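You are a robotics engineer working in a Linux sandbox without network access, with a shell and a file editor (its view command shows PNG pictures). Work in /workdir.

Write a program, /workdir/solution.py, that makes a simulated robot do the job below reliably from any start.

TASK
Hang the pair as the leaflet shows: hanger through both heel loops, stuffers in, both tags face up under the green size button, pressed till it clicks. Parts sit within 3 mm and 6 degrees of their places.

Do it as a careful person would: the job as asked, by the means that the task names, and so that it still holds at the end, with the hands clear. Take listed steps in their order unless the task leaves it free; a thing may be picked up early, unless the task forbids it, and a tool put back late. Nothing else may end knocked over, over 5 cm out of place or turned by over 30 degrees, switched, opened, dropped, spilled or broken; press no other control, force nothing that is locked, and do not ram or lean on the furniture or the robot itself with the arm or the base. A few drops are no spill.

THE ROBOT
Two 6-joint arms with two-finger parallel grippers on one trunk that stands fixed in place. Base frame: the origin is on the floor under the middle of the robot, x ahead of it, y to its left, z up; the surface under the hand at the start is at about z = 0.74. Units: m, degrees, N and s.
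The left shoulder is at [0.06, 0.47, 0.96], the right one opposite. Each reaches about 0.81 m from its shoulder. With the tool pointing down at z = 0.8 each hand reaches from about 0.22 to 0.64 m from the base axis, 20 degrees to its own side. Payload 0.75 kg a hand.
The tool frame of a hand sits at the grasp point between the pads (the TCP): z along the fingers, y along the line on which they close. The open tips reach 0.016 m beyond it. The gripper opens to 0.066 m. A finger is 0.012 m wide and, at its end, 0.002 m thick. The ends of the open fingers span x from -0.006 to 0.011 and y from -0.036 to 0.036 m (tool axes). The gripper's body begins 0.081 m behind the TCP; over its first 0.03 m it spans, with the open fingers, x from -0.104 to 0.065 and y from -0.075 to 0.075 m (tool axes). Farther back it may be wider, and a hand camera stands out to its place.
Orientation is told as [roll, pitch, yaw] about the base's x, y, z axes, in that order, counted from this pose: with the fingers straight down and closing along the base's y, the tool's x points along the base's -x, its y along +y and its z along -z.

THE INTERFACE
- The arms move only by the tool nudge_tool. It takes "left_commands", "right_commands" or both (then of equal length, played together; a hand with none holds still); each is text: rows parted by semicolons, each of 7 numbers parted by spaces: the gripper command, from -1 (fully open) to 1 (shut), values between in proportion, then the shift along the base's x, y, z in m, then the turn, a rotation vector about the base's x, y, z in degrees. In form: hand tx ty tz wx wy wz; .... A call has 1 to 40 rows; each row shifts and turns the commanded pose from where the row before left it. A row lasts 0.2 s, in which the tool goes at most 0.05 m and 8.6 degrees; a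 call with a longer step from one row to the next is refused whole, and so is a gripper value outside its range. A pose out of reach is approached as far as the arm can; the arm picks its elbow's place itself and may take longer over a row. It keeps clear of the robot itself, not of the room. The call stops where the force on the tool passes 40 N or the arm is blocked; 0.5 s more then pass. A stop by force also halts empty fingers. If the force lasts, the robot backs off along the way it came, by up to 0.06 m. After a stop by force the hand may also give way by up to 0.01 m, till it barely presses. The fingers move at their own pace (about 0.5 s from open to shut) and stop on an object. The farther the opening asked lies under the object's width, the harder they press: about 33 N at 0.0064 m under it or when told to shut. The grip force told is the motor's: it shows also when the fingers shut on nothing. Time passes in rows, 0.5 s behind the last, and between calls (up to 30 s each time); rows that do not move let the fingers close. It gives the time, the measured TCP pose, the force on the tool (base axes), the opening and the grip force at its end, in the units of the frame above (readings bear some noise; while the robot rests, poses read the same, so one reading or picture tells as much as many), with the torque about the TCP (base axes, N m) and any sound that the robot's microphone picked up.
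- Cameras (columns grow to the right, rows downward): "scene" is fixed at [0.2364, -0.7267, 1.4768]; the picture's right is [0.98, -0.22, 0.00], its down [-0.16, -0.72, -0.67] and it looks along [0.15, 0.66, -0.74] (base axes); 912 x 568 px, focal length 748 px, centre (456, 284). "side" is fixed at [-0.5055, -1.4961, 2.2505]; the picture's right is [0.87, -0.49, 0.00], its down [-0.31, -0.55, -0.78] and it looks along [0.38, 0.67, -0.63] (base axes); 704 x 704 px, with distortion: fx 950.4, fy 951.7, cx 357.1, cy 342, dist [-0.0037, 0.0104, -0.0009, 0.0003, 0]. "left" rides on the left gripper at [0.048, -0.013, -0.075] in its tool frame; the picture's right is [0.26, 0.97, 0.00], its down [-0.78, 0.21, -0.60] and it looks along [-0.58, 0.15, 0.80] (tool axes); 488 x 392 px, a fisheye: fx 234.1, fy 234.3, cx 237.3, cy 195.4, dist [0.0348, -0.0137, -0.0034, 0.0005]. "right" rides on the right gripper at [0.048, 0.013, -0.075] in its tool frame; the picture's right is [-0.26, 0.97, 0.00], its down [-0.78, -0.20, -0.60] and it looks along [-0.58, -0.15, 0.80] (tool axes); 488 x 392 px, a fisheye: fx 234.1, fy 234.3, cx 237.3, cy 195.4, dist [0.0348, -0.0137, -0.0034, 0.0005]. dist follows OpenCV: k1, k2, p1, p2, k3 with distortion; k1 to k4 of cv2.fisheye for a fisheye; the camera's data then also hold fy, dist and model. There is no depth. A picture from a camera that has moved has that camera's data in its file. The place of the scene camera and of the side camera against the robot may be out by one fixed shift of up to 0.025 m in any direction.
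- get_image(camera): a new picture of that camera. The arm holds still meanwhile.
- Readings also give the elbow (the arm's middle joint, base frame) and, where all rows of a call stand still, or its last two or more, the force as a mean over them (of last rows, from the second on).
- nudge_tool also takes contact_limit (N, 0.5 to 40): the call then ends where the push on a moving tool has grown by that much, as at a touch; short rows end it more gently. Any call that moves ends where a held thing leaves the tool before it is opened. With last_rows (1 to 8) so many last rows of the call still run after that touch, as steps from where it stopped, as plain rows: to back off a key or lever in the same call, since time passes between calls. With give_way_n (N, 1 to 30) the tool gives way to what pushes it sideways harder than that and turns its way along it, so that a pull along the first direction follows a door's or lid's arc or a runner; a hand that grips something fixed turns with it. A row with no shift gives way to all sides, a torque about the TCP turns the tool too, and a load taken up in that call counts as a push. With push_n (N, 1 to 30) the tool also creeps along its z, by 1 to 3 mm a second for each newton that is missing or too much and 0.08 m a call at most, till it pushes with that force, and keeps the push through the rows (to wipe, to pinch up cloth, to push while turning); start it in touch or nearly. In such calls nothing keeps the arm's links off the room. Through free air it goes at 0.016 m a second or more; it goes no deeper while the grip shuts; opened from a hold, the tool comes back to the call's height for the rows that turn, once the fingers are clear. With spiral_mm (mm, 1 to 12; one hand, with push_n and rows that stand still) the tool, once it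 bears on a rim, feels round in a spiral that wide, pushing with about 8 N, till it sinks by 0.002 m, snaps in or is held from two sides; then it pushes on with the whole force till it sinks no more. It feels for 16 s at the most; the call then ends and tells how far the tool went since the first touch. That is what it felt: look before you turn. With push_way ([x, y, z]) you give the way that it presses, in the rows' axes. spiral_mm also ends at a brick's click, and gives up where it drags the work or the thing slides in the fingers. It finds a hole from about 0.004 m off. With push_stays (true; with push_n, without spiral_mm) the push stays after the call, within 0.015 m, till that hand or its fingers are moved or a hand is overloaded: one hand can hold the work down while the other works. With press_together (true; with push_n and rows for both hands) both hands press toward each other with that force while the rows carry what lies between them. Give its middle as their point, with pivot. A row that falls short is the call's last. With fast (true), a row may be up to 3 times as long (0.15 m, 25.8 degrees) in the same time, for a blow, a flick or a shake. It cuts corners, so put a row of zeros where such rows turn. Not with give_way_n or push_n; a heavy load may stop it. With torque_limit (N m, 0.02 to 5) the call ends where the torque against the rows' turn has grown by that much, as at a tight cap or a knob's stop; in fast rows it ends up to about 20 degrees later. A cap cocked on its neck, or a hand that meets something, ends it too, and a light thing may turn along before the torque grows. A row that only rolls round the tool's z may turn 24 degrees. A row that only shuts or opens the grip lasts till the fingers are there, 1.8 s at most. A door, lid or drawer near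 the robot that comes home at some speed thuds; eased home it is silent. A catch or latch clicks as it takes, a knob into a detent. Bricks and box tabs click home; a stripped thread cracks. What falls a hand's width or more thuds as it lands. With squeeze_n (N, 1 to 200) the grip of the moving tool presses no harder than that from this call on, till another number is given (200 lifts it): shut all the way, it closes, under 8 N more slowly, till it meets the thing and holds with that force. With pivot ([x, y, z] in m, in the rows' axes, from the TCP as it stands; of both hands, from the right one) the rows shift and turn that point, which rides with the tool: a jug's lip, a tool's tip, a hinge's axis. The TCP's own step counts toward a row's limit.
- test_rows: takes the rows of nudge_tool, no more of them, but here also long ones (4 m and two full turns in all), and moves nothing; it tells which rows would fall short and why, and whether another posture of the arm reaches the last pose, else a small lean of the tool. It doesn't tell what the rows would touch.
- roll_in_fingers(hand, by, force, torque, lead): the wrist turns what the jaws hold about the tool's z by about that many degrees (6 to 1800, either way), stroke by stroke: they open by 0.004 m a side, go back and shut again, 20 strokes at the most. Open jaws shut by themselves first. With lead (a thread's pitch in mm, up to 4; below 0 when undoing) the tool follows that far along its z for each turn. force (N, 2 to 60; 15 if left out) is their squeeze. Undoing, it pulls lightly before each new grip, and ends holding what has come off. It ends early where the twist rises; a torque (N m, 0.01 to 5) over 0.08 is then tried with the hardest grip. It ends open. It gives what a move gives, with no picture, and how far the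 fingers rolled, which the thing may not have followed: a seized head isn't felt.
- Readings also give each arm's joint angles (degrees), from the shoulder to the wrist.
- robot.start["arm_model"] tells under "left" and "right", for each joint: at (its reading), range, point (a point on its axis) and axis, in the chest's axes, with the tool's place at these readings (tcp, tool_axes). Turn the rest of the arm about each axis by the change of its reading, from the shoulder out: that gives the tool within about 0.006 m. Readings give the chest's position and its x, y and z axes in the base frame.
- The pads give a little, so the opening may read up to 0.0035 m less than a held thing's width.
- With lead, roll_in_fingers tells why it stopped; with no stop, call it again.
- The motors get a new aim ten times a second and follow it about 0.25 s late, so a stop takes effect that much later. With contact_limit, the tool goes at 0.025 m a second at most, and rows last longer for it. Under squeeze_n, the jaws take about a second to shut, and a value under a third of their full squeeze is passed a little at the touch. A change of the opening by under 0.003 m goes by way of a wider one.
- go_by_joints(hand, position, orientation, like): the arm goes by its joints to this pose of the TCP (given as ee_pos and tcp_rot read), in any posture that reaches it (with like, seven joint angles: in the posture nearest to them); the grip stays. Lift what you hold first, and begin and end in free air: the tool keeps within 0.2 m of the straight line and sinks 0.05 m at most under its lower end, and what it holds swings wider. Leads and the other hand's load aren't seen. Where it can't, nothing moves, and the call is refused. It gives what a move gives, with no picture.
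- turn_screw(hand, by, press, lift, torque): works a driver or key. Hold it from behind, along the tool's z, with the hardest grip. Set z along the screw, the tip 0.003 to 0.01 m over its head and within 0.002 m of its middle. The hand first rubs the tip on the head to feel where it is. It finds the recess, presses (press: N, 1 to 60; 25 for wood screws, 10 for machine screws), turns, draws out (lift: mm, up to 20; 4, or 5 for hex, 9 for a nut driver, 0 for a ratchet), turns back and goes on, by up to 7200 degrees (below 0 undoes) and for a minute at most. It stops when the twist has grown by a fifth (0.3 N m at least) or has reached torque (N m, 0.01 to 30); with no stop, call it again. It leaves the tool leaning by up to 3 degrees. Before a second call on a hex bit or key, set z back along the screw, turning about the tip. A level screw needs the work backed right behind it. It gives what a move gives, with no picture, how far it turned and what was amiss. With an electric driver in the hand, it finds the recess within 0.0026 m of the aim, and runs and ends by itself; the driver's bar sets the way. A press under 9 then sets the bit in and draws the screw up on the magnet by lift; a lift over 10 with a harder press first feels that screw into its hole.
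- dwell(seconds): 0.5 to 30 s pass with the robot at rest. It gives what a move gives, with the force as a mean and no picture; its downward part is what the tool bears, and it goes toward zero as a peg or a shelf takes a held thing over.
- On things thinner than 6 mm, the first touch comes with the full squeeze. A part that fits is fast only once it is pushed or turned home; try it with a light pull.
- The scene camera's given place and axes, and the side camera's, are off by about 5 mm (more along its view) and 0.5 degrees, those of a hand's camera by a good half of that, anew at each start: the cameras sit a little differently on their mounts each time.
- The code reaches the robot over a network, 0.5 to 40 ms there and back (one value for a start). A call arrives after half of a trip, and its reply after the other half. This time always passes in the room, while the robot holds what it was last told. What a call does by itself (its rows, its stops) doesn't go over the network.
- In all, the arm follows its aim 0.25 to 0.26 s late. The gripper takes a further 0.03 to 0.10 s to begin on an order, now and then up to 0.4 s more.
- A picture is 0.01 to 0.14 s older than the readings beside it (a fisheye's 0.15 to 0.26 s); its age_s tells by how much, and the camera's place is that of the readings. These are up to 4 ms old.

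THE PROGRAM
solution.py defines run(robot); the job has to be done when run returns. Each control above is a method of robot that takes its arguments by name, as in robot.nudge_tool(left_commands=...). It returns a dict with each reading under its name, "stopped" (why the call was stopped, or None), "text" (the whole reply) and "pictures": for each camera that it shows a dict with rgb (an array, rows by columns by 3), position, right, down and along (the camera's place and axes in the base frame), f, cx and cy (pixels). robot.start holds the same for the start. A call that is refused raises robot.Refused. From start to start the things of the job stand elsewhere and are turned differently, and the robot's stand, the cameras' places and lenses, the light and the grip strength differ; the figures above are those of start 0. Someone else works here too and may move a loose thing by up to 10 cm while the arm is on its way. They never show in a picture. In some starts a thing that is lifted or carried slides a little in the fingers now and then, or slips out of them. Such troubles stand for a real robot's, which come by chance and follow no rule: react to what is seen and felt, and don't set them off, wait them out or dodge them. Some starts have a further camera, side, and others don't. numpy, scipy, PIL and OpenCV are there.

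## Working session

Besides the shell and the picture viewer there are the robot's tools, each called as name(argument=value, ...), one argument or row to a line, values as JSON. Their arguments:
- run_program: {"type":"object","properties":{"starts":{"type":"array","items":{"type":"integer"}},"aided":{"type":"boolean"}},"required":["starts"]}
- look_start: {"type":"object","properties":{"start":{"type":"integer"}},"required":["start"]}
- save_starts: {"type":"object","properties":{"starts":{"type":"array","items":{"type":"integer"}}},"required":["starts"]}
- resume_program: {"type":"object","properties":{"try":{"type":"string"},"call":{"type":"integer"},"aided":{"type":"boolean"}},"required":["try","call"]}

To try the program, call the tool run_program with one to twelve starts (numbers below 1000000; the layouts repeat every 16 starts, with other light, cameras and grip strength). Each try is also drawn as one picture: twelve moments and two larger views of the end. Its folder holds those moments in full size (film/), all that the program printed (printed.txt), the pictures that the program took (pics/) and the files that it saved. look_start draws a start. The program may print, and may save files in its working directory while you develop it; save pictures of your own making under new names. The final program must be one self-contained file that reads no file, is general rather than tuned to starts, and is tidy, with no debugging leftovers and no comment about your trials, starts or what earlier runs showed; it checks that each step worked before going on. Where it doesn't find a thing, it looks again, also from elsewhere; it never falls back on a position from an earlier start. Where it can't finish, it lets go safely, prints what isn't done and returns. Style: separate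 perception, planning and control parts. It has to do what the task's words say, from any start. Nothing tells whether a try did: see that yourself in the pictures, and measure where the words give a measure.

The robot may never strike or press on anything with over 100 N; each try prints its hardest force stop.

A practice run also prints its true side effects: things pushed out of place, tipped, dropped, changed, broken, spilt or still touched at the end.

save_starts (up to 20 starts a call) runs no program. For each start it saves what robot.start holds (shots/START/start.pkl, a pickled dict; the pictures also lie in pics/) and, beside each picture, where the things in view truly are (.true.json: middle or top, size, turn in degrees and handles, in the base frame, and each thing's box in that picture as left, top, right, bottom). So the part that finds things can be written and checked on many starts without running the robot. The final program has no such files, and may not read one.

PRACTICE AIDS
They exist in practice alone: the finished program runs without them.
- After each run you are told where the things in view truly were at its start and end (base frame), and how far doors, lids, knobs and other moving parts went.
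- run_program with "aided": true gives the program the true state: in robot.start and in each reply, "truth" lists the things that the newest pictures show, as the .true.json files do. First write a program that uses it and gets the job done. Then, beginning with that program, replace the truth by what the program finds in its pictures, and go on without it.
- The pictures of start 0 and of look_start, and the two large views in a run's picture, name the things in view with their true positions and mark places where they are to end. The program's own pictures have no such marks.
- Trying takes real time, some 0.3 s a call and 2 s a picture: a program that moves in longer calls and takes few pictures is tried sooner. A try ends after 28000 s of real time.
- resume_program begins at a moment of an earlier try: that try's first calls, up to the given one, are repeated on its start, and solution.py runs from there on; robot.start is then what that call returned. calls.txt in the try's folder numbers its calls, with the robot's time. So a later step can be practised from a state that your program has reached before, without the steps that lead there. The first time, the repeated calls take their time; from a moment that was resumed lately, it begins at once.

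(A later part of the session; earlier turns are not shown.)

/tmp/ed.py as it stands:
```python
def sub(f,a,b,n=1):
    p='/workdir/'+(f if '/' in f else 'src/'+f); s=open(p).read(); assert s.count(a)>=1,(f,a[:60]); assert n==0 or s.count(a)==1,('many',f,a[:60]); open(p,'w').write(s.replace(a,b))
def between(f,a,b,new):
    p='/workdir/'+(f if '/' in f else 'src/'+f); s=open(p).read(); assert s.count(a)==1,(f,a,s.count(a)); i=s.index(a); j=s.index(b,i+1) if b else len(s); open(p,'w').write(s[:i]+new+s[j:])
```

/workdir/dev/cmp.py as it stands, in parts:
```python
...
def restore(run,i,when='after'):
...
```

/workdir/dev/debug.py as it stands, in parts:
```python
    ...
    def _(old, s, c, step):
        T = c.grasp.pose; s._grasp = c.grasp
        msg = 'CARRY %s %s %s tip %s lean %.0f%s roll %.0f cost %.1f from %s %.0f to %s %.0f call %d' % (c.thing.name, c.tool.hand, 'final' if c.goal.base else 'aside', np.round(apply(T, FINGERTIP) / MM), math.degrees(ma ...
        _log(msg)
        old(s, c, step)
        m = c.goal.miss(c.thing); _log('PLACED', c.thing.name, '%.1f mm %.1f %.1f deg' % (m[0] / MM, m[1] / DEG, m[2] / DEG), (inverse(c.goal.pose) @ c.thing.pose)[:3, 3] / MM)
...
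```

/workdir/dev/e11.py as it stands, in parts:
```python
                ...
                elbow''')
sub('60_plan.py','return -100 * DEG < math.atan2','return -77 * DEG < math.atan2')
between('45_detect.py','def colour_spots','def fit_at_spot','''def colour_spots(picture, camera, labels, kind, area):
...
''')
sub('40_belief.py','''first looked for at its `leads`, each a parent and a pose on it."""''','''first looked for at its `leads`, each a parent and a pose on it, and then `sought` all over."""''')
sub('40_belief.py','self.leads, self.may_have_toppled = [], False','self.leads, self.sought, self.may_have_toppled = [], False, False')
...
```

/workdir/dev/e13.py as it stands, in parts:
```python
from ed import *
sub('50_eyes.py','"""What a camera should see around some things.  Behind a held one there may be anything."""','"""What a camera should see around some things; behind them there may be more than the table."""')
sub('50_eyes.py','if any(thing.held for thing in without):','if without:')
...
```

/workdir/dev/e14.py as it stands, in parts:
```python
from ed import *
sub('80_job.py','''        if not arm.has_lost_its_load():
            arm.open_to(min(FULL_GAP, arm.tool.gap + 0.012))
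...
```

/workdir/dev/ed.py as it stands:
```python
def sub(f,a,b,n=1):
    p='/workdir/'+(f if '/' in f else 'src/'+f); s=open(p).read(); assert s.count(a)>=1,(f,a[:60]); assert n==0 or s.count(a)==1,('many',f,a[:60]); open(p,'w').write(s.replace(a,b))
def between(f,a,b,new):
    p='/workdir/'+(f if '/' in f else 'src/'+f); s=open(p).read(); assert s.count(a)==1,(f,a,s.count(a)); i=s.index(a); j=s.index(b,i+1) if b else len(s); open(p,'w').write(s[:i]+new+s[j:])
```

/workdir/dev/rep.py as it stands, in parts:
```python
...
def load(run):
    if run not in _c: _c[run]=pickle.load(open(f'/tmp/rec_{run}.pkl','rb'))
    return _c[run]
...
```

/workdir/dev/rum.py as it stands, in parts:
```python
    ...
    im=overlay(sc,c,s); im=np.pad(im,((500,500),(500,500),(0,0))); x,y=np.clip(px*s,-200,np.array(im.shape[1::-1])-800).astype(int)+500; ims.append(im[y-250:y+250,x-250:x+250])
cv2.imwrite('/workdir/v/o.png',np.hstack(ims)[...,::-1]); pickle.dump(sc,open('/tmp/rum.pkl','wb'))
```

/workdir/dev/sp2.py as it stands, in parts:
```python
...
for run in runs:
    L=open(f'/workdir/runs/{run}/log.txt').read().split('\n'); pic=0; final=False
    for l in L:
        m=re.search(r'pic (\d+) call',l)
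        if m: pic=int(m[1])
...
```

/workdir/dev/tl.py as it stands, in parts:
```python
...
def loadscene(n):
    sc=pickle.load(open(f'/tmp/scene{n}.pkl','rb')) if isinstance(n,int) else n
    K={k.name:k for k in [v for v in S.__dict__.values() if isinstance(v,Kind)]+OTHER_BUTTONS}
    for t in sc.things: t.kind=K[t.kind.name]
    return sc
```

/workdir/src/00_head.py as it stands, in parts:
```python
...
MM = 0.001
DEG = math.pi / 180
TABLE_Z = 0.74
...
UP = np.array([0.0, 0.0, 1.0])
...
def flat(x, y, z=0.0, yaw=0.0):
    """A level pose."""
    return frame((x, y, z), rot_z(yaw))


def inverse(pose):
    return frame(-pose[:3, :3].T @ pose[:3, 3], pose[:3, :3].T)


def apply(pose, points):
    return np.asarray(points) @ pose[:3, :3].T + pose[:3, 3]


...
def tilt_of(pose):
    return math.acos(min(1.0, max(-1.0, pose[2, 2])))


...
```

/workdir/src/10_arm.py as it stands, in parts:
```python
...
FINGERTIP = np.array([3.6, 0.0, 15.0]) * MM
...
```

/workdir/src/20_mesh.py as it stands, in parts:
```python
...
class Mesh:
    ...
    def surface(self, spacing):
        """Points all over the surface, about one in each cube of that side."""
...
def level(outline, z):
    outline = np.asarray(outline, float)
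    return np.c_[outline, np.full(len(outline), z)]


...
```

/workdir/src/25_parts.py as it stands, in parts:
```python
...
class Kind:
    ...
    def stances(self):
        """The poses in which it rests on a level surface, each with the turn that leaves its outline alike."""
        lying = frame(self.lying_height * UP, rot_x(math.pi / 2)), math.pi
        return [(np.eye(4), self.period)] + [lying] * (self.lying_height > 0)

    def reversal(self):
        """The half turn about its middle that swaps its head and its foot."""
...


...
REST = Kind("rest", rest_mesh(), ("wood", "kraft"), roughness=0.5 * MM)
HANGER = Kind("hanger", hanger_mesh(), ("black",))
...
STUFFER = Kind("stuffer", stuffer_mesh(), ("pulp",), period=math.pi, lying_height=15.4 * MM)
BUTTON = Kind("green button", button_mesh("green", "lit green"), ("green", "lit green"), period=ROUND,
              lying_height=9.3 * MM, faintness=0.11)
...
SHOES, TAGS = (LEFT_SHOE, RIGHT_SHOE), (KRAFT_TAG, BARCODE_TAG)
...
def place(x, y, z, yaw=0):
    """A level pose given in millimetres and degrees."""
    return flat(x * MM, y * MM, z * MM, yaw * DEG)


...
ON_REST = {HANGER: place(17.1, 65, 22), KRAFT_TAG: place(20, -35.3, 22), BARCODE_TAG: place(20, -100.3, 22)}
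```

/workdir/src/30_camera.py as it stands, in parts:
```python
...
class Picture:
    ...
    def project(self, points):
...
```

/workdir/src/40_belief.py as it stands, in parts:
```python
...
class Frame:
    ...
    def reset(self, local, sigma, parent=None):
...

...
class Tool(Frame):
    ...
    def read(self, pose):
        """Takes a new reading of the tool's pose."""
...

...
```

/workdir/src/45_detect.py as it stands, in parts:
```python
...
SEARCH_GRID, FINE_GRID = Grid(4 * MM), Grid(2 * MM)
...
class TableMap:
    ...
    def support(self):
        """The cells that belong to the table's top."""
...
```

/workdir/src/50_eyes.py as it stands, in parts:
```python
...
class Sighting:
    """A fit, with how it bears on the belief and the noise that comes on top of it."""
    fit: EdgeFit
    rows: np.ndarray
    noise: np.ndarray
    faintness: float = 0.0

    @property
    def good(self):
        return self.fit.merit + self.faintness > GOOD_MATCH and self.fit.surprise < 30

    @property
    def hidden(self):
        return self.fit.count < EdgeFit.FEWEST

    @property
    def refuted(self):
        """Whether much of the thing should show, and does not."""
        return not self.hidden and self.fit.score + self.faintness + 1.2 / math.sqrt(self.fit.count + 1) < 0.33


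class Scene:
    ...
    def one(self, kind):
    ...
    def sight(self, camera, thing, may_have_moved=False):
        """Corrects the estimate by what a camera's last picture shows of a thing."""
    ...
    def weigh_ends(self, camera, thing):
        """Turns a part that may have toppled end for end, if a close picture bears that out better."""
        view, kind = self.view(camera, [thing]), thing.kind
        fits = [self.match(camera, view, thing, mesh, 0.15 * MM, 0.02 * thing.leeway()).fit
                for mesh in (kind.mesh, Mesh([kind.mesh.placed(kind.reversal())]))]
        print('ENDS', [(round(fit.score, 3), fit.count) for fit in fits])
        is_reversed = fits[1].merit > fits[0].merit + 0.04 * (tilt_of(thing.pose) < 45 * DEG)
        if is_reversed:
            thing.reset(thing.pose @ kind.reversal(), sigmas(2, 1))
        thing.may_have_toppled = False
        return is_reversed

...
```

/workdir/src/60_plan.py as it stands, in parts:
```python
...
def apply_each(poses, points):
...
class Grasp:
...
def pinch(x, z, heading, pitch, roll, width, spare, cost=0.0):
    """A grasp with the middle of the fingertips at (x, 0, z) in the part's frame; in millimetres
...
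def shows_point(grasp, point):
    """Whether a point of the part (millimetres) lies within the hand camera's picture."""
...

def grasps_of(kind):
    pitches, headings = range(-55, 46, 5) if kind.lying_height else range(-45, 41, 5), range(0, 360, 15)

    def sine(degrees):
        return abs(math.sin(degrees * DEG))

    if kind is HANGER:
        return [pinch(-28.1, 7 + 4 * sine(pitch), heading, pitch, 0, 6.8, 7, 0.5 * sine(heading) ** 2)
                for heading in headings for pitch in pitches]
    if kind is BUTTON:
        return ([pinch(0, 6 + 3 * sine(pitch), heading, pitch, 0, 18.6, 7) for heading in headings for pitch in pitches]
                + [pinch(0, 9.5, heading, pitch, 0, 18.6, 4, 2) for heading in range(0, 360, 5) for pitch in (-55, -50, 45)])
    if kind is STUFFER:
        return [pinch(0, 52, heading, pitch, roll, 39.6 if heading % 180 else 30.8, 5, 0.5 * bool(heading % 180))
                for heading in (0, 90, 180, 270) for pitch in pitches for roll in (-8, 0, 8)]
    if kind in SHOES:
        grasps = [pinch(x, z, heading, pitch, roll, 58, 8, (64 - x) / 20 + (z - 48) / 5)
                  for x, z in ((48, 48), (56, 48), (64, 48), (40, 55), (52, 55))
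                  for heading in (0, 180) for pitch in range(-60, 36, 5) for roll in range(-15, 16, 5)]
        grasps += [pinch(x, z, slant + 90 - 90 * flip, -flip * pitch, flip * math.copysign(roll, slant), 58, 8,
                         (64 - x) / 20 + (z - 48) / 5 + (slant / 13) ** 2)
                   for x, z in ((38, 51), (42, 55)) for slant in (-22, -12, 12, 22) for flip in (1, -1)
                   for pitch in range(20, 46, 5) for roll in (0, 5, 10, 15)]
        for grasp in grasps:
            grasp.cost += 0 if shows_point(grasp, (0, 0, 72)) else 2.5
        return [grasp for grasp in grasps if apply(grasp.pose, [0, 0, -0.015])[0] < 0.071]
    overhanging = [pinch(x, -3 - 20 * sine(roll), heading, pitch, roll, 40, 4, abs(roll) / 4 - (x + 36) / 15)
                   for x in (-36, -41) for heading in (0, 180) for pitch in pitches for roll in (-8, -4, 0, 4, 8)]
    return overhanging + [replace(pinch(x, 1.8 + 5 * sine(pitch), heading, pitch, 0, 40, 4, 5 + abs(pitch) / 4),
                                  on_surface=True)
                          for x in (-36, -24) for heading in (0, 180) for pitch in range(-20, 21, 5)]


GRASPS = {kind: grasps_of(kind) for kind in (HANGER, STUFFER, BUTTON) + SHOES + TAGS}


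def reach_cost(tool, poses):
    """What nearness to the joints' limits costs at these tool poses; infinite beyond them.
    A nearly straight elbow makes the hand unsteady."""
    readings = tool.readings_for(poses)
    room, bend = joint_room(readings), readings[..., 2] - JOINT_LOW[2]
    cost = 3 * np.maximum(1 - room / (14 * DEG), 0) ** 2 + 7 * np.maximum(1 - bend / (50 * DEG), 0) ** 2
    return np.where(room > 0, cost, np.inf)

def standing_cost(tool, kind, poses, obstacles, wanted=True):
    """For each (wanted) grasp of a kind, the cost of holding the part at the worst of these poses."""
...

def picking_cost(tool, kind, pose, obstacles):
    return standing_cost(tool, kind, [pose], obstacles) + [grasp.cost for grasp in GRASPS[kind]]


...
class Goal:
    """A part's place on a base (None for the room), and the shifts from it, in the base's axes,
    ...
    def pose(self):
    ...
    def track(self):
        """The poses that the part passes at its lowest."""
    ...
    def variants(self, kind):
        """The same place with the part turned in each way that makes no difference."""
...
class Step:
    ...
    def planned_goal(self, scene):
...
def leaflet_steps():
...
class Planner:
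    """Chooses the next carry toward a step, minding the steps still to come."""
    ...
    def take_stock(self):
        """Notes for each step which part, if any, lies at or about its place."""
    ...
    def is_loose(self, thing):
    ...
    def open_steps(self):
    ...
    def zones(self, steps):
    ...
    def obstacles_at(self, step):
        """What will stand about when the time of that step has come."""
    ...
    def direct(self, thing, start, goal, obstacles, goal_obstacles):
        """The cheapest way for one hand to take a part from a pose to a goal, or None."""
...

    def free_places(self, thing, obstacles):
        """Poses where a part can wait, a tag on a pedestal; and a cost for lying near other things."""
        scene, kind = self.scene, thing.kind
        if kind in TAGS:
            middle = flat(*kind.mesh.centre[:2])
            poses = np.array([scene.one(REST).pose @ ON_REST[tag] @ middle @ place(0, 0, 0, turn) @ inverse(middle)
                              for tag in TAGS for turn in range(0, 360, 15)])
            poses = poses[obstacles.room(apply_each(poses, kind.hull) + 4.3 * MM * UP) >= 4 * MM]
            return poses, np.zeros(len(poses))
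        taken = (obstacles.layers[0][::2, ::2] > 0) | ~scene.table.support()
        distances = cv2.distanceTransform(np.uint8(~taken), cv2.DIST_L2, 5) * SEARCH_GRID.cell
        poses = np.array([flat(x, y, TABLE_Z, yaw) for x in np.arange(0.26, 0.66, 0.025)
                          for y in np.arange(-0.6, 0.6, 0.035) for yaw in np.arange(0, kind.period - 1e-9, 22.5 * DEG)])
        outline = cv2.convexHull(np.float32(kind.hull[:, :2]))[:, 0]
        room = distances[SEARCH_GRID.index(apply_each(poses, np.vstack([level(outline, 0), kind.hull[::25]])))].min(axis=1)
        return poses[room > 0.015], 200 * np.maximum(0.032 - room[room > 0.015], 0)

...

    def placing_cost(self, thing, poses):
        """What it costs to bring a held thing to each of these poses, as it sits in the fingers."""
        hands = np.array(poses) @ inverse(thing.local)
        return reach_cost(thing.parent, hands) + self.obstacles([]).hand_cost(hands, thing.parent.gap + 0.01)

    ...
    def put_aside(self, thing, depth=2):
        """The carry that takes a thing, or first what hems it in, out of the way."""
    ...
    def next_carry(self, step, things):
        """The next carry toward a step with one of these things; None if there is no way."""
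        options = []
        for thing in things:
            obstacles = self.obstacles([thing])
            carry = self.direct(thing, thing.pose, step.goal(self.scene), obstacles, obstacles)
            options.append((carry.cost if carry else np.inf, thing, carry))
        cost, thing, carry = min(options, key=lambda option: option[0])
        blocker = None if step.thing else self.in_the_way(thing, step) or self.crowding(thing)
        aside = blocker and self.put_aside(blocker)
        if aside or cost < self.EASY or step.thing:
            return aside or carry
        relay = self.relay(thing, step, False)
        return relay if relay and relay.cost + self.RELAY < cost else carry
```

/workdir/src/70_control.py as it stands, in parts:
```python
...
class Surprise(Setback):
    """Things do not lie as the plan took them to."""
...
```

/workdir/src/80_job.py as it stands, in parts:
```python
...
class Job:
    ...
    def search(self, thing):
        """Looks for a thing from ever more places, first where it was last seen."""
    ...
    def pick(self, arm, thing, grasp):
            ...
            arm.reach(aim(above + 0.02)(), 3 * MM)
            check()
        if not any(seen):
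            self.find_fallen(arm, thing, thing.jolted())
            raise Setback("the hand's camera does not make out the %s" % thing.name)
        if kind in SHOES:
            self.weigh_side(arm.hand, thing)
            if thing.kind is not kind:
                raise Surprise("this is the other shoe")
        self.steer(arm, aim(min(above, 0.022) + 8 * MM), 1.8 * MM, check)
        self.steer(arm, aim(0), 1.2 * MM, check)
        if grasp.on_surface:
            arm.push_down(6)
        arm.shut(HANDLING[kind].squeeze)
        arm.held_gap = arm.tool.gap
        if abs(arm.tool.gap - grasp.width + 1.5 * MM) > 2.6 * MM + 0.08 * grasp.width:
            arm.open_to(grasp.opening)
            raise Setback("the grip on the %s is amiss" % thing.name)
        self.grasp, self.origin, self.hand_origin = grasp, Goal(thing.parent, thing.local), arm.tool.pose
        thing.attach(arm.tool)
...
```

View /workdir/v/o.png

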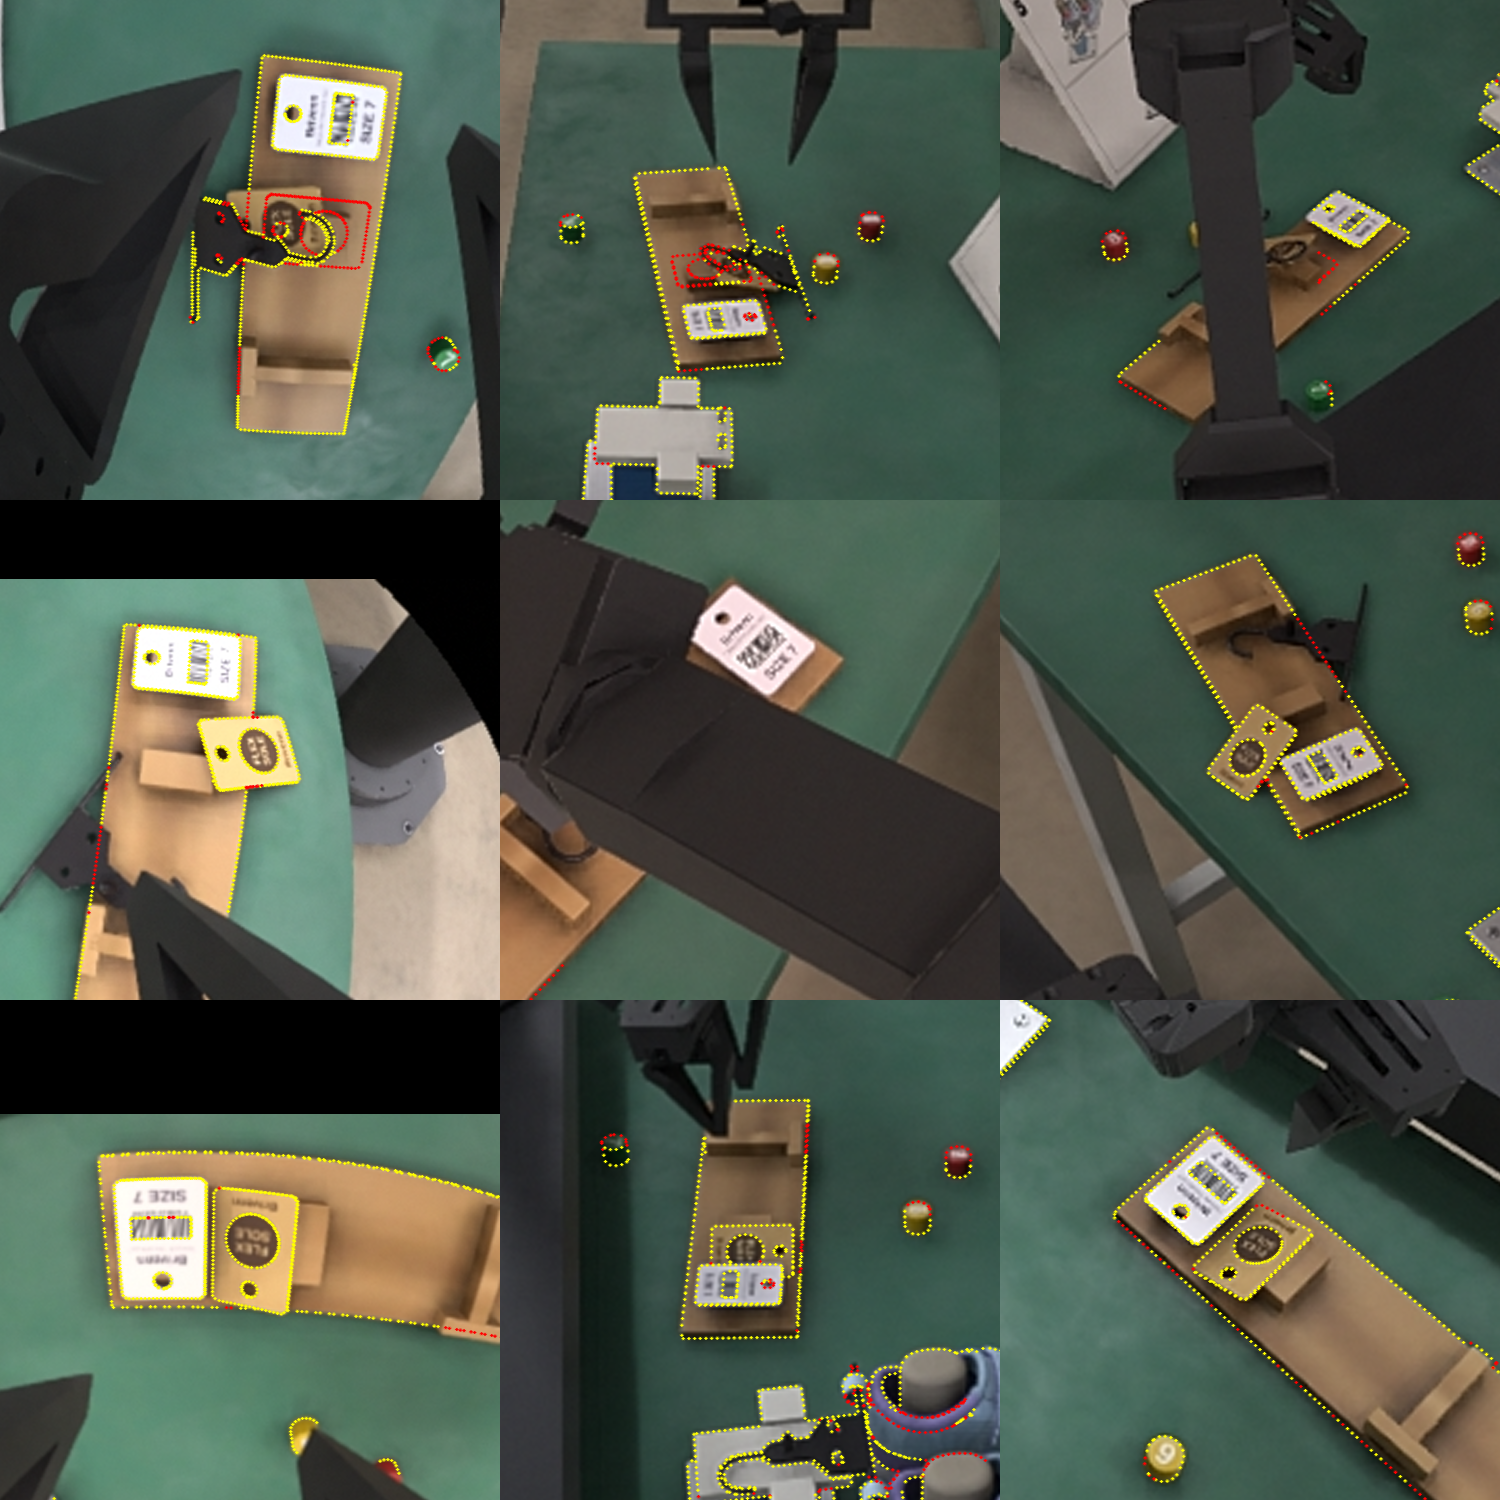

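```bash
cd /workdir/dev && python - <<'E'
from ed import *
between('60_plan.py','def grasps_of(kind):','GRASPS = ','''def sine(degrees):
    return abs(math.sin(degrees * DEG))


def hanger_grasps():
    """On the stud."""
    return [pinch(-28.1, 7 + 4 * sine(pitch), heading, pitch, 0, 6.8, 7, 0.5 * sine(heading) ** 2)
            for heading in range(0, 360, 15) for pitch in range(-45, 41, 5)]


def toppled_grasps(middle, foot, widths):
    """From the side and from the foot of a part, by its width for each heading."""
    return [replace(pinch(0, middle if abs(pitch) < 110 else foot, heading, pitch, 0, width, 5), cost=12)
            for heading, width in widths for pitch in (-145, -135, -125, -105, -90, -75, 75, 90, 105, 125, 135)]


def button_grasps():
    return ([pinch(0, 6 + 3 * sine(pitch), heading, pitch, 0, 18.6, 7)
             for heading in range(0, 360, 15) for pitch in range(-55, 46, 5)]
            + [pinch(0, 9.5, heading, pitch, 0, 18.6, 4, 2) for heading in range(0, 360, 5) for pitch in (-55, -50, 45)]
            + toppled_grasps(8, 6.5, [(heading, 18.6) for heading in range(0, 360, 15)]))


def stuffer_grasps():
    widths = [(0, 30.8), (90, 39.6), (180, 30.8), (270, 39.6)]
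    return [pinch(0, 52, heading, pitch, roll, width, 5, 0.5 * bool(heading % 180)) for heading, width in widths
            for pitch in range(-55, 46, 5) for roll in (-8, 0, 8)] + toppled_grasps(32, 12, widths)


def shoe_grasps():
    """Across the collar, square or at a slant, clear of the strap and best with the heel loop in sight."""
    grasps = [pinch(x, z, heading, pitch, roll, 58, 8, (64 - x) / 20 + (z - 48) / 5)
              for x, z in ((48, 48), (56, 48), (64, 48), (40, 55), (52, 55))
              for heading in (0, 180) for pitch in range(-60, 36, 5) for roll in range(-15, 16, 5)]
    grasps += [pinch(x, z, slant + 90 - 90 * flip, -flip * pitch, flip * math.copysign(roll, slant), 58, 8,
                     (64 - x) / 20 + (z - 48) / 5 + (slant / 13) ** 2)
               for x, z in ((38, 51), (42, 55)) for slant in (-22, -12, 12, 22) for flip in (1, -1)
               for pitch in range(20, 46, 5) for roll in (0, 5, 10, 15)]
    for grasp in grasps:
        grasp.cost += 0 if shows_point(grasp, (0, 0, 72)) else 2.5
    return [grasp for grasp in grasps if apply(grasp.pose, [0, 0, -0.015])[0] < 0.071]


def tag_grasps():
    """Across the tail where it overhangs; for a fallen tag also farther up, lengthwise, or flat on a surface."""
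    pitches = range(-45, 41, 5)
    grasps = [pinch(x, -3 - 20 * sine(roll), heading, pitch, roll, 40, 4, abs(roll) / 4 + cost)
              for x, cost in ((-36, 0), (-41, 0.33), (-22, 8), (-8, 8))
              for heading in (0, 180) for pitch in pitches for roll in (-8, -4, 0, 4, 8)]
    grasps += [pinch(-19.85, -1.5, heading, pitch, 0, 58.1, 4, 10) for heading in (90, 270) for pitch in pitches]
    return grasps + [replace(pinch(x, 1.8 + 5 * sine(pitch), heading, pitch, 0, 40, 4, 5 + abs(pitch) / 4),
                             on_surface=True)
                     for x in (-36, -24) for heading in (0, 180) for pitch in range(-20, 21, 5)]


''')
sub('60_plan.py','''GRASPS = {kind: grasps_of(kind) for kind in (HANGER, STUFFER, BUTTON) + SHOES + TAGS}''',
'''GRASPS = {HANGER: hanger_grasps(), STUFFER: stuffer_grasps(), BUTTON: button_grasps(),
          **dict.fromkeys(SHOES, shoe_grasps()), **dict.fromkeys(TAGS, tag_grasps())}''')
sub('60_plan.py','''def picking_cost(tool, kind, pose, obstacles):
    return standing_cost(tool, kind, [pose], obstacles) + [grasp.cost for grasp in GRASPS[kind]]
''','''def own_cost(kind):
    return np.array([grasp.cost for grasp in GRASPS[kind]])


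def picking_cost(tool, kind, pose, obstacles):
    return standing_cost(tool, kind, [pose], obstacles) + own_cost(kind)


def reach_estimate(tool, kind, places, costs):
    """For each place of a part, the least of these costs of its grasps together with that of reaching
    the place; by a sample of the grasps."""
    usable = np.argsort(costs)[:np.isfinite(costs).sum()]
    usable = usable[np.unique(np.geomspace(1, len(usable) + 1e-6, 50).astype(int)) - 1] if len(usable) else usable
    hands = np.array([grasp.pose for grasp in GRASPS[kind]])[usable]
    return (reach_cost(tool, places[:, None] @ hands) + costs[usable]).min(axis=1, initial=np.inf)
''')
between('60_plan.py','    def free_places(self','    def placing_cost(','''    def free_places(self, thing, obstacles, stance=np.eye(4), period=None):
        """Poses where a part can wait, a tag on a pedestal; and a cost for lying near other things."""
        scene, kind = self.scene, thing.kind
        if kind in TAGS:
            middle = flat(*kind.mesh.centre[:2])
            poses = np.array([scene.one(REST).pose @ ON_REST[tag] @ middle @ place(0, 0, 0, turn) @ inverse(middle)
                              for tag in TAGS for turn in range(0, 360, 15)])
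            poses = poses[obstacles.room(apply_each(poses, kind.hull) + 4.3 * MM * UP) >= 4 * MM]
            return poses, np.zeros(len(poses))
        taken = (obstacles.layers[0][::2, ::2] > 0) | ~scene.table.support()
        distances = cv2.distanceTransform(np.uint8(~taken), cv2.DIST_L2, 5) * SEARCH_GRID.cell
        turns = np.arange(0, (period or kind.period) - 1e-9, 22.5 * DEG)
        poses = np.array([flat(x, y, TABLE_Z, yaw) for x in np.arange(0.26, 0.66, 0.025)
                          for y in np.arange(-0.6, 0.6, 0.035) for yaw in turns])
        points = apply(stance, kind.hull)
        points = np.vstack([level(cv2.convexHull(np.float32(points[:, :2]))[:, 0], 0), points[::25]])
        room = distances[SEARCH_GRID.index(apply_each(poses, points))].min(axis=1)
        return poses[room > 0.015] @ stance, 200 * np.maximum(0.032 - room[room > 0.015], 0)

    def best_leg(self, thing, places, bounds, onward):
        """The carry to one of these places that is cheapest with the onward cost of it and its index, or
        None.  The places are tried in the order of these lower bounds."""
        best, obstacles = None, self.obstacles([thing])
        for rank, index in enumerate(np.argsort(bounds)[:60]):
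            if bounds[index] >= (best.cost - 0.5 if best else np.inf) or best and rank > 20:
                break
            leg = self.direct(thing, thing.pose, Goal(None, places[index]), obstacles, obstacles)
            cost = leg.cost + onward(leg, index) if leg else np.inf
            best = replace(leg, cost=cost) if cost < (best.cost if best else np.inf) else best
        return best

    def stand_up(self, thing):
        """The carry that sets a toppled part upright on a free place; else on its side on one from
        which it can be stood up; else None."""
        kind, tools, now = thing.kind, self.scene.tools.values(), self.obstacles([thing])
        from_above = np.where([grasp.pose[2, 2] < -0.5 for grasp in GRASPS[kind]], 0, np.inf)
        picking = {tool: picking_cost(tool, kind, thing.pose, now) for tool in tools}

        def onward(leg, index):
            return extra[index] + min(np.min(picking_cost(tool, kind, leg.goal.pose, now) + from_above) for tool in tools)

        for stance, _ in kind.stances():
            places, extra = self.free_places(thing, self.obstacles([thing], self.zones(self.open_steps())), stance, math.tau)
            extra += np.linalg.norm(places[:, :3, 3] - thing.middle, axis=1)
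            bounds = (extra + np.min([reach_estimate(tool, kind, places, picking[tool]) for tool in tools], 0)
                      + np.min([reach_estimate(tool, kind, places, own_cost(kind) + from_above) for tool in tools], 0))
            leg = self.best_leg(thing, places, bounds, onward)
            if leg:
                return leg
        return None

    def relay(self, thing, step, waits):
        """The first leg of the cheapest way to a step's place by a free place, or None.  If the other
        hand goes on from there, it may set the part down once more for a better grasp.  A thing that
        waits keeps out of the way of the steps before its own."""
        if thing.has_toppled:
            return self.stand_up(thing)
        kind, start, goal = thing.kind, thing.pose, step.planned_goal(self.scene)
        now, then = self.obstacles([thing]), self.obstacles_at(step)
        meanwhile = self.obstacles([thing], self.zones(self.open_steps())) if waits else now
        later = meanwhile if waits else then
        places, extra = self.free_places(thing, meanwhile)
        extra += sum(np.linalg.norm(places[:, :2, 3] - end[:2, 3], axis=1) for end in (start, goal.pose))
        tools, own = list(self.scene.tools.values()), own_cost(kind)
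        placing = [[own + standing_cost(tool, kind, variant.track(), then) for variant in goal.variants(kind)[:2]]
                   for tool in tools]
        regrasping = {tool: self.RELAY + 2 + np.min(costs) for tool, costs in zip(tools, placing)}
        other = dict(zip(tools, tools[::-1]))

        def estimate(tool, costs):
            return reach_estimate(tool, kind, places, costs)

        def onward(leg, index):
            last, partner = self.direct(thing, leg.goal.pose, goal, later, then), other[leg.tool]
            by_regrasping = picking_cost(partner, kind, leg.goal.pose, later).min() + regrasping[partner]
            return extra[index] + min(last.cost if last else np.inf, by_regrasping)

        second = np.min([estimate(tool, costs) for tool, variants in zip(tools, placing) for costs in variants], 0)
        bounds = extra + np.min([estimate(tool, picking_cost(tool, kind, start, now))
                                 + np.minimum(second, estimate(other[tool], own) + regrasping[other[tool]])
                                 for tool in tools], 0)
        return self.best_leg(thing, places, bounds, onward)

''')
sub('60_plan.py','''        if aside or cost < self.EASY or step.thing:
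            return aside or carry
        relay = self.relay(thing, step, False)
        return relay if relay and relay.cost + self.RELAY < cost else carry''','''        if aside or cost < self.EASY or step.thing and carry:
            return aside or carry
        relay = self.relay(thing, step, False)
        return relay if relay and (thing.has_toppled or relay.cost + self.RELAY < cost) else carry''')
sub('40_belief.py','''    @property
    def middle(self):''','''    @property
    def has_toppled(self):
        return tilt_of(self.pose) > 55 * DEG

    @property
    def middle(self):''')
sub('50_eyes.py','(tilt_of(thing.pose) < 45 * DEG)','(not thing.has_toppled)')
sub('80_job.py','''                raise Surprise("this is the other shoe")
''','''                raise Surprise("this is the other shoe")
        if kind.lying_height and thing.may_have_toppled and self.scene.weigh_ends(arm.hand, thing):
            raise Surprise("the %s lies the other way round" % thing.name)
''')
E
cat > pl.py <<'E'
# pl.py RUN PIC name [flip] : next carries for a thing, chained
from cmp import *
run,i,name=sys.argv[1],int(sys.argv[2]),sys.argv[3].replace('_',' ')
sc=restore(run,i)[0] if run!='rum' else loadscene(pickle.load(open('/tmp/rum.pkl','rb')))
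steps=leaflet_steps(); pl=Planner(sc,steps); pl.take_stock()
t=[t for t in sc.things if t.name==name and pl.is_loose(t)][0]
if len(sys.argv)>4: t.reset(t.pose@t.kind.reversal(),np.zeros(6))
step=[s for s in steps if s.kind is t.kind and s.thing is None][0]
for k in range(5):
    t0=time.time()
    c=pl.next_carry(step,[t]) if step.base is None or step.base.thing else pl.put_aside(t)
    if c is None: print('none',time.time()-t0); break
    T=c.grasp.pose; P=c.thing.pose
    print(c.thing.name,c.tool.hand,'final' if c.goal.base else 'aside','tip',np.round(apply(T,FINGERTIP)/MM),'w',c.grasp.width/MM,'lean pick %.0f put %.0f'%(180-tilt_of(P@T)/DEG,180-tilt_of(c.goal.pose@T)/DEG),'cost %.1f'%c.cost,'from',np.round(c.thing.middle/MM),'%.0f'%(tilt_of(P)/DEG),'to',np.round(c.goal.pose[:3,3]/MM),'%.0f'%(tilt_of(c.goal.pose)/DEG),'%.1fs'%(time.time()-t0))
    if c.goal.base: break
    c.thing.reset(c.goal.pose,np.zeros(6))
E
python pl.py 029_start30 90 stuffer; echo; python pl.py 029_start30 90 stuffer flip; echo; python pl.py 029_start30 90 green_button flip; echo; python pl.py rum 0 kraft_tag; python rum.py 029_start31 kraft_tag 31 32 33 >/dev/null; echo;  python pl.py rum 0 kraft_tag; python rum.py 029_start33 hanger 9 10 11 >/dev/null; echo;  python pl.py rum 0 hanger
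```

```text
stuffer right aside tip [ 0.  0. 32.] w 39.6 lean pick 15 put 15 cost 15.3 from [ 391. -253.  756.] 90 to [ 385. -285.  755.] 90 7.0s
stuffer right aside tip [ 0.  0. 52.] w 39.6 lean pick 55 put 35 cost 3.0 from [ 385. -317.  755.] 90 to [ 385. -320.  740.] 0 3.1s
stuffer right final tip [ 0.  0. 52.] w 30.8 lean pick 10 put 9 cost 0.7 from [ 385. -320.  772.] 0 to [ 503. -186.  764.] 1 2.0s

stuffer right aside tip [ 0.  0. 32.] w 39.6 lean pick 15 put 15 cost 15.0 from [ 391. -253.  756.] 90 to [ 385. -250.  755.] 90 9.4s
stuffer right aside tip [ 0.  0. 52.] w 39.6 lean pick 55 put 35 cost 2.8 from [ 385. -282.  755.] 90 to [ 385. -285.  740.] 0 2.2s
stuffer right final tip [ 0.  0. 52.] w 30.8 lean pick 10 put 9 cost 0.7 from [ 385. -285.  772.] 0 to [ 503. -186.  764.] 1 1.7s

green button right aside tip [0. 0. 6.] w 18.6 lean pick 35 put 55 cost 16.5 from [ 461. -283.  748.] 180 to [ 310. -285.  749.] 90 12.5s
green button right final tip [0. 0. 8.] w 18.6 lean pick 50 put 40 cost 3.3 from [ 313. -292.  749.] 90 to [ 410. -144.  816.] 0 2.7s

kraft tag left final tip [-20.   0.  -1.] w 58.1 lean pick 25 put 0 cost 17.7 from [303. 189. 756.] 25 to [308. -54. 814.] 0 30.5s

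kraft tag left aside tip [-41.   0.  -3.] w 40.0 lean pick 19 put 5 cost 9.3 from [367. 215. 752.] 24 to [417. 206. 762.] 0 25.7s
kraft tag left aside tip [-41.   0.  -3.] w 40.0 lean pick 10 put 10 cost 6.0 from [411. 225. 762.] 0 to [417. 206. 762.] 0 29.7s
kraft tag left aside tip [-41.   0.  -3.] w 40.0 lean pick 10 put 10 cost 6.0 from [411. 225. 762.] 0 to [417. 206. 762.] 0 27.5s
kraft tag left aside tip [-41.   0.  -3.] w 40.0 lean pick 10 put 10 cost 6.0 from [411. 225. 762.] 0 to [417. 206. 762.] 0 33.8s
kraft tag left aside tip [-41.   0.  -3.] w 40.0 lean pick 10 put 10 cost 6.0 from [411. 225. 762.] 0 to [417. 206. 762.] 0 35.5s

hanger left final tip [-28.   0.   9.] w 6.8 lean pick 19 put 25 cost 2.3 from [410. 212. 766.] 26 to [383. -53. 810.] 0 4.7s
```

```bash
cd /workdir/dev && python - <<'E'
from ed import *
between('60_plan.py','''    grasps = [pinch(x, -3 - 20 * sine(roll)''','''    grasps += [pinch(-19.85''','''    grasps = [pinch(x, -3 - 20 * sine(roll), heading, pitch, roll, 40, 4, abs(roll) / 4 - (x + 36) / 15)
              for x in (-36, -41) for heading in (0, 180) for pitch in pitches for roll in (-8, -4, 0, 4, 8)]
    grasps += [pinch(x, -2, heading, pitch, 0, 40, 4, 8) for x in (-22, -8) for heading in (0, 180) for pitch in pitches]
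''')
E
cat > ends.py <<'E'
from cmp import *
import re,io,contextlib
for run in sys.argv[1:]:
    L=open(f'/workdir/runs/{run}/log.txt').read().split('\n'); want=0
    for l in L:
        if 'CARRY stuffer' in l or 'CARRY green' in l: want=2; out=[]
        elif want and re.search(r'pic \d+ .*\*(stu|gre)',l):
            i=int(re.search(r'pic (\d+)',l)[1]); sc,d,pic=restore(run,i); t=sc.things[d['watched'][0]]
            b=io.StringIO()
            with contextlib.redirect_stdout(b): sc.weigh_ends(d['camera'],t)
            out.append(b.getvalue().strip()[5:].replace('np.float64','').replace('np.float32','')); want-=1
            if not want: print(run[-7:],i,t.name[:3],*out)
E
python ends.py 029_start30 028_start20 028_start23 028_start24 028_start25 028_start26 028_start27
```

```text
start30 24 stu [((0.837), 127), ((0.823), 136)] [((0.838), 160), ((0.811), 161)]
start30 33 gre [((0.727), 59), ((0.575), 76)] [((0.776), 75), ((0.605), 98)]
start30 56 gre [((0.73), 62), ((0.587), 79)] [((0.721), 78), ((0.574), 99)]
start30 79 stu [((0.712), 90), ((0.67), 91)] [((0.754), 114), ((0.673), 116)]
start20 61 stu [((0.691), 109), ((0.677), 109)] [((0.746), 136), ((0.71), 136)]
start20 72 stu [((0.552), 93), ((0.586), 94)] [((0.663), 119), ((0.658), 121)]
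start20 104 gre [((0.423), 59), ((0.302), 77)] [((0.471), 75), ((0.367), 97)]
start23 69 stu [((0.683), 115), ((0.654), 115)] [((0.74), 146), ((0.677), 146)]
start23 81 stu [((0.732), 90), ((0.708), 91)] [((0.758), 114), ((0.69), 117)]
start23 92 stu [((0.63), 65), ((0.573), 63)] [((0.581), 77), ((0.532), 76)]
start23 121 gre [((0.622), 56), ((0.468), 72)] [((0.604), 70), ((0.454), 92)]
start24 28 stu [((0.679), 100), ((0.694), 102)] [((0.736), 129), ((0.736), 130)]
start24 51 stu [((0.784), 91), ((0.749), 93)] [((0.772), 116), ((0.72), 119)]
start24 62 stu [((0.704), 111), ((0.743), 111)] [((0.707), 143), ((0.748), 143)]
start24 93 gre [((0.666), 58), ((0.494), 76)] [((0.585), 73), ((0.443), 96)]
start25 59 stu [((0.683), 91), ((0.688), 92)] [((0.739), 115), ((0.734), 117)]
start25 71 stu [((0.521), 107), ((0.489), 107)] [((0.664), 135), ((0.624), 135)]
start25 81 stu [((0.577), 118), ((0.612), 118)] [((0.595), 150), ((0.59), 151)]
start25 112 gre [((0.687), 57), ((0.531), 74)] [((0.676), 71), ((0.529), 93)]
start26 41 stu [((0.604), 90), ((0.605), 91)] [((0.645), 113), ((0.602), 115)]
start26 54 stu [((0.619), 118), ((0.654), 118)] [((0.677), 150), ((0.663), 150)]
start26 86 gre [((0.752), 69), ((0.604), 86)] [((0.661), 79), ((0.52), 100)]
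start27 29 gre [((0.718), 60), ((0.549), 77)] [((0.787), 76), ((0.62), 99)]
start27 65 stu [((0.603), 101), ((0.645), 102)] [((0.665), 128), ((0.685), 129)]
start27 89 stu [((0.647), 91), ((0.625), 93)] [((0.685), 116), ((0.665), 118)]
start27 103 stu [((0.517), 103), ((0.513), 104)] [((0.586), 133), ((0.54), 134)]
start27 136 gre [((0.706), 62), ((0.547), 79)] [((0.701), 79), ((0.555), 100)]
```

```bash
cd /workdir/dev && python - <<'E'
from cmp import *
ims=[]
for i in (33,56,58,60,62,63,64,65):
    sc,d,pic=restore('029_start30',i); t=sc.one(BUTTON)
    px=pic.project(apply(inverse(sc.cameras[d['camera']].pose),t.middle[None]))[0].astype(int)
    r=45; s=400/(2*r); im=np.pad(cv2.resize(pic.rgb,None,fx=s,fy=s,interpolation=cv2.INTER_CUBIC),((200,200),(200,200),(0,0)))
    x,y=(px*s).astype(int)+200; c=im[y-200:y+200,x-200:x+200].copy(); cv2.putText(c,str(i),(5,25),0,.9,(255,255,255),2); ims.append(c)
cv2.imwrite('/workdir/v/o.png',np.vstack([np.hstack(ims[:4]),np.hstack(ims[4:])])[...,::-1])
E
sed -n 134,143p ../runs/029_start30/log.txt | cut -c1-170; sed -n 193,225p ../runs/029_start30/log.txt | grep -v " mv " | cut -c1-170
```

```text
 184.2 SETBACK left shoe : the green button has slipped
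 184.2 UNLOAD green button
 185.1   shut 25 gap 0.0 16.9
 188.8     mv r n6 50.0mm err [-0.3 -0.6 -0.2] [-0.1  0.   0. ] dq [ 0.   -4.22 -3.42 -0.02  7.64  0.04] qe [-0.04 -0.05  0.14 -0.05 -0.05 -0.05] trim [-0.01 -0.1  -0.12 
 189.7   pic 37 call 106 right 0.1s rig:0.42/195/1 han:0.72/223/2 jig:0.61/206/1 lef:0.60/260/1 stu:0.50/33/1 stu:0.52/78/1
 189.7   pic 38 call 107 scene 0.2s res:0.65/87/0 lef:0.53/260/0 rig:0.55/260/1 jig:0.73/260/0 han:0.75/190/1 stu:0.50/74/0 stu:0.55/81/0 bar:0.62/130/0 kra:0.54/101/0
 189.7   pic 39 call 108 side 0.3s res:0.45/26/0 lef:0.56/260/0 rig:0.56/260/0 jig:0.70/221/0 han:0.65/140/0 stu:0.47/43/0 stu:0.56/45/0 bar:0.50/33/0
 189.7   discover green button ['right', 'scene', 'side'] True [ 602. -253.  740.] 0 tilt 0
 192.9     mv r n5 40.0mm err [ 0.8 -0.3  1. ] [-0.  -0.2  0. ] dq [ 0.   -2.55 -3.95 -0.01  6.5   0.03] qe [-0.02 -0.05 -0.13 -0.13  0.02  0.01] trim [ 0.01 -0.06 -0.11 
 192.9   pic 40 call 110 scene 0.3s res:0.63/111/0 lef:0.53/260/0 rig:0.56/260/1 jig:0.73/260/0 han:0.75/190/1 stu:0.49/74/0 stu:0.55/81/0 bar:0.62/130/0 kra:0.57/129/0 g
 264.8   pic 54 call 147 scene 0.4s res:0.63/137/0 rig:0.55/260/0 lef:0.58/260/1 jig:0.73/260/0 han:0.72/184/1 stu:0.51/74/0 stu:0.55/81/0 bar:0.62/131/0 kra:0.57/129/0 g
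 264.8 CARRY green button right aside tip [0. 0. 7.] lean 20c roll 0 cost 1.9 from [ 603. -252.  740.] 1 to [ 460. -285.  740.] -30 call 147
 282.7   pic 55 call 150 right 0.1s lef:0.40/86/1 *gre:0.65/63/0
 285.1   pic 56 call 152 right 0.1s lef:0.29/51/2 *gre:0.63/78/1
 285.1    steered [ 1.03 -0.07  0.52] [ 0.01 -0.2   0.55]
 288.3   pic 57 call 155 right 0.1s lef:0.16/30/1! *gre:0.55/86/0
 288.3    steered [0.33 0.79 0.11] [ 0.02 -0.22 -0.08]
 289.6   shut 25 gap 17.3 22.7
 289.6   pic 58 call 157 right 0.1s *gre:0.59/51/2 lef:0.23/54/1
 289.6      in hand [ 0.34 -0.28  0.12] [-0.26  0.34 -0.34] gap 17.3
 291.4   pic 59 call 159 right 0.1s *gre:0.46/50/1 lef:0.30/70/1
 291.4      in hand [ 0.31 -0.18  0.17] [-0.42  0.01 -0.34] gap 17.3
 294.1   pic 60 call 161 right 0.1s *gre:0.42/50/0 rig:0.35/106/3 lef:0.33/47/2 stu:0.65/80/3 stu:0.63/40/1
 294.1      in hand [ 0.38 -0.16  0.13] [-0.44  0.09 -0.42] gap 17.3
 296.0   pic 61 call 163 right 0.2s *gre:0.45/50/0 stu:0.69/118/3 rig:0.27/93/3 lef:0.38/40/1 stu:0.49/15/0
 296.0      in hand [ 0.42 -0.13  0.04] [-0.47  0.22 -0.54] gap 17.3
 296.0    steered [0.4  0.62 0.5 ] [-0.23 -0.2  -0.06]
 297.5   pic 62 call 165 right 0.1s *gre:0.43/50/0 stu:0.71/130/2 rig:0.31/89/4 lef:0.34/37/1 stu:-0.17/11/0!
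 297.5      in hand [ 0.47 -0.1  -0.04] [-0.47  0.28 -0.61] gap 17.3
 297.5   brought green button 1.3 mm 0.0 0.1 deg [-0.29  1.09  0.69] el 111
 300.4   pic 63 call 168 right 0.2s rig:0.46/208/3 lef:0.36/41/0 stu:0.60/69/1 stu:0.65/38/0 *gre:0.62/72/1
 300.4 PLACED green button 1.4 mm 0.0 0.5 deg [-0.64  1.19  0.2 ]
 300.4   pic 64 call 169 scene 0.2s res:0.59/85/0 rig:0.54/260/1 lef:0.68/16/0 jig:0.70/182/0 han:0.85/75/0 stu:0.51/74/0 stu:0.56/76/0 bar:0.62/131/0 kra:0.56/74/0 gre:0
 300.4 CARRY right shoe right final tip [64.  0. 48.] lean 10b roll 0 cost 0.8 from [ 583. -401.  740.] 179 to [ 456. -186.  740.] 1 call 169
```

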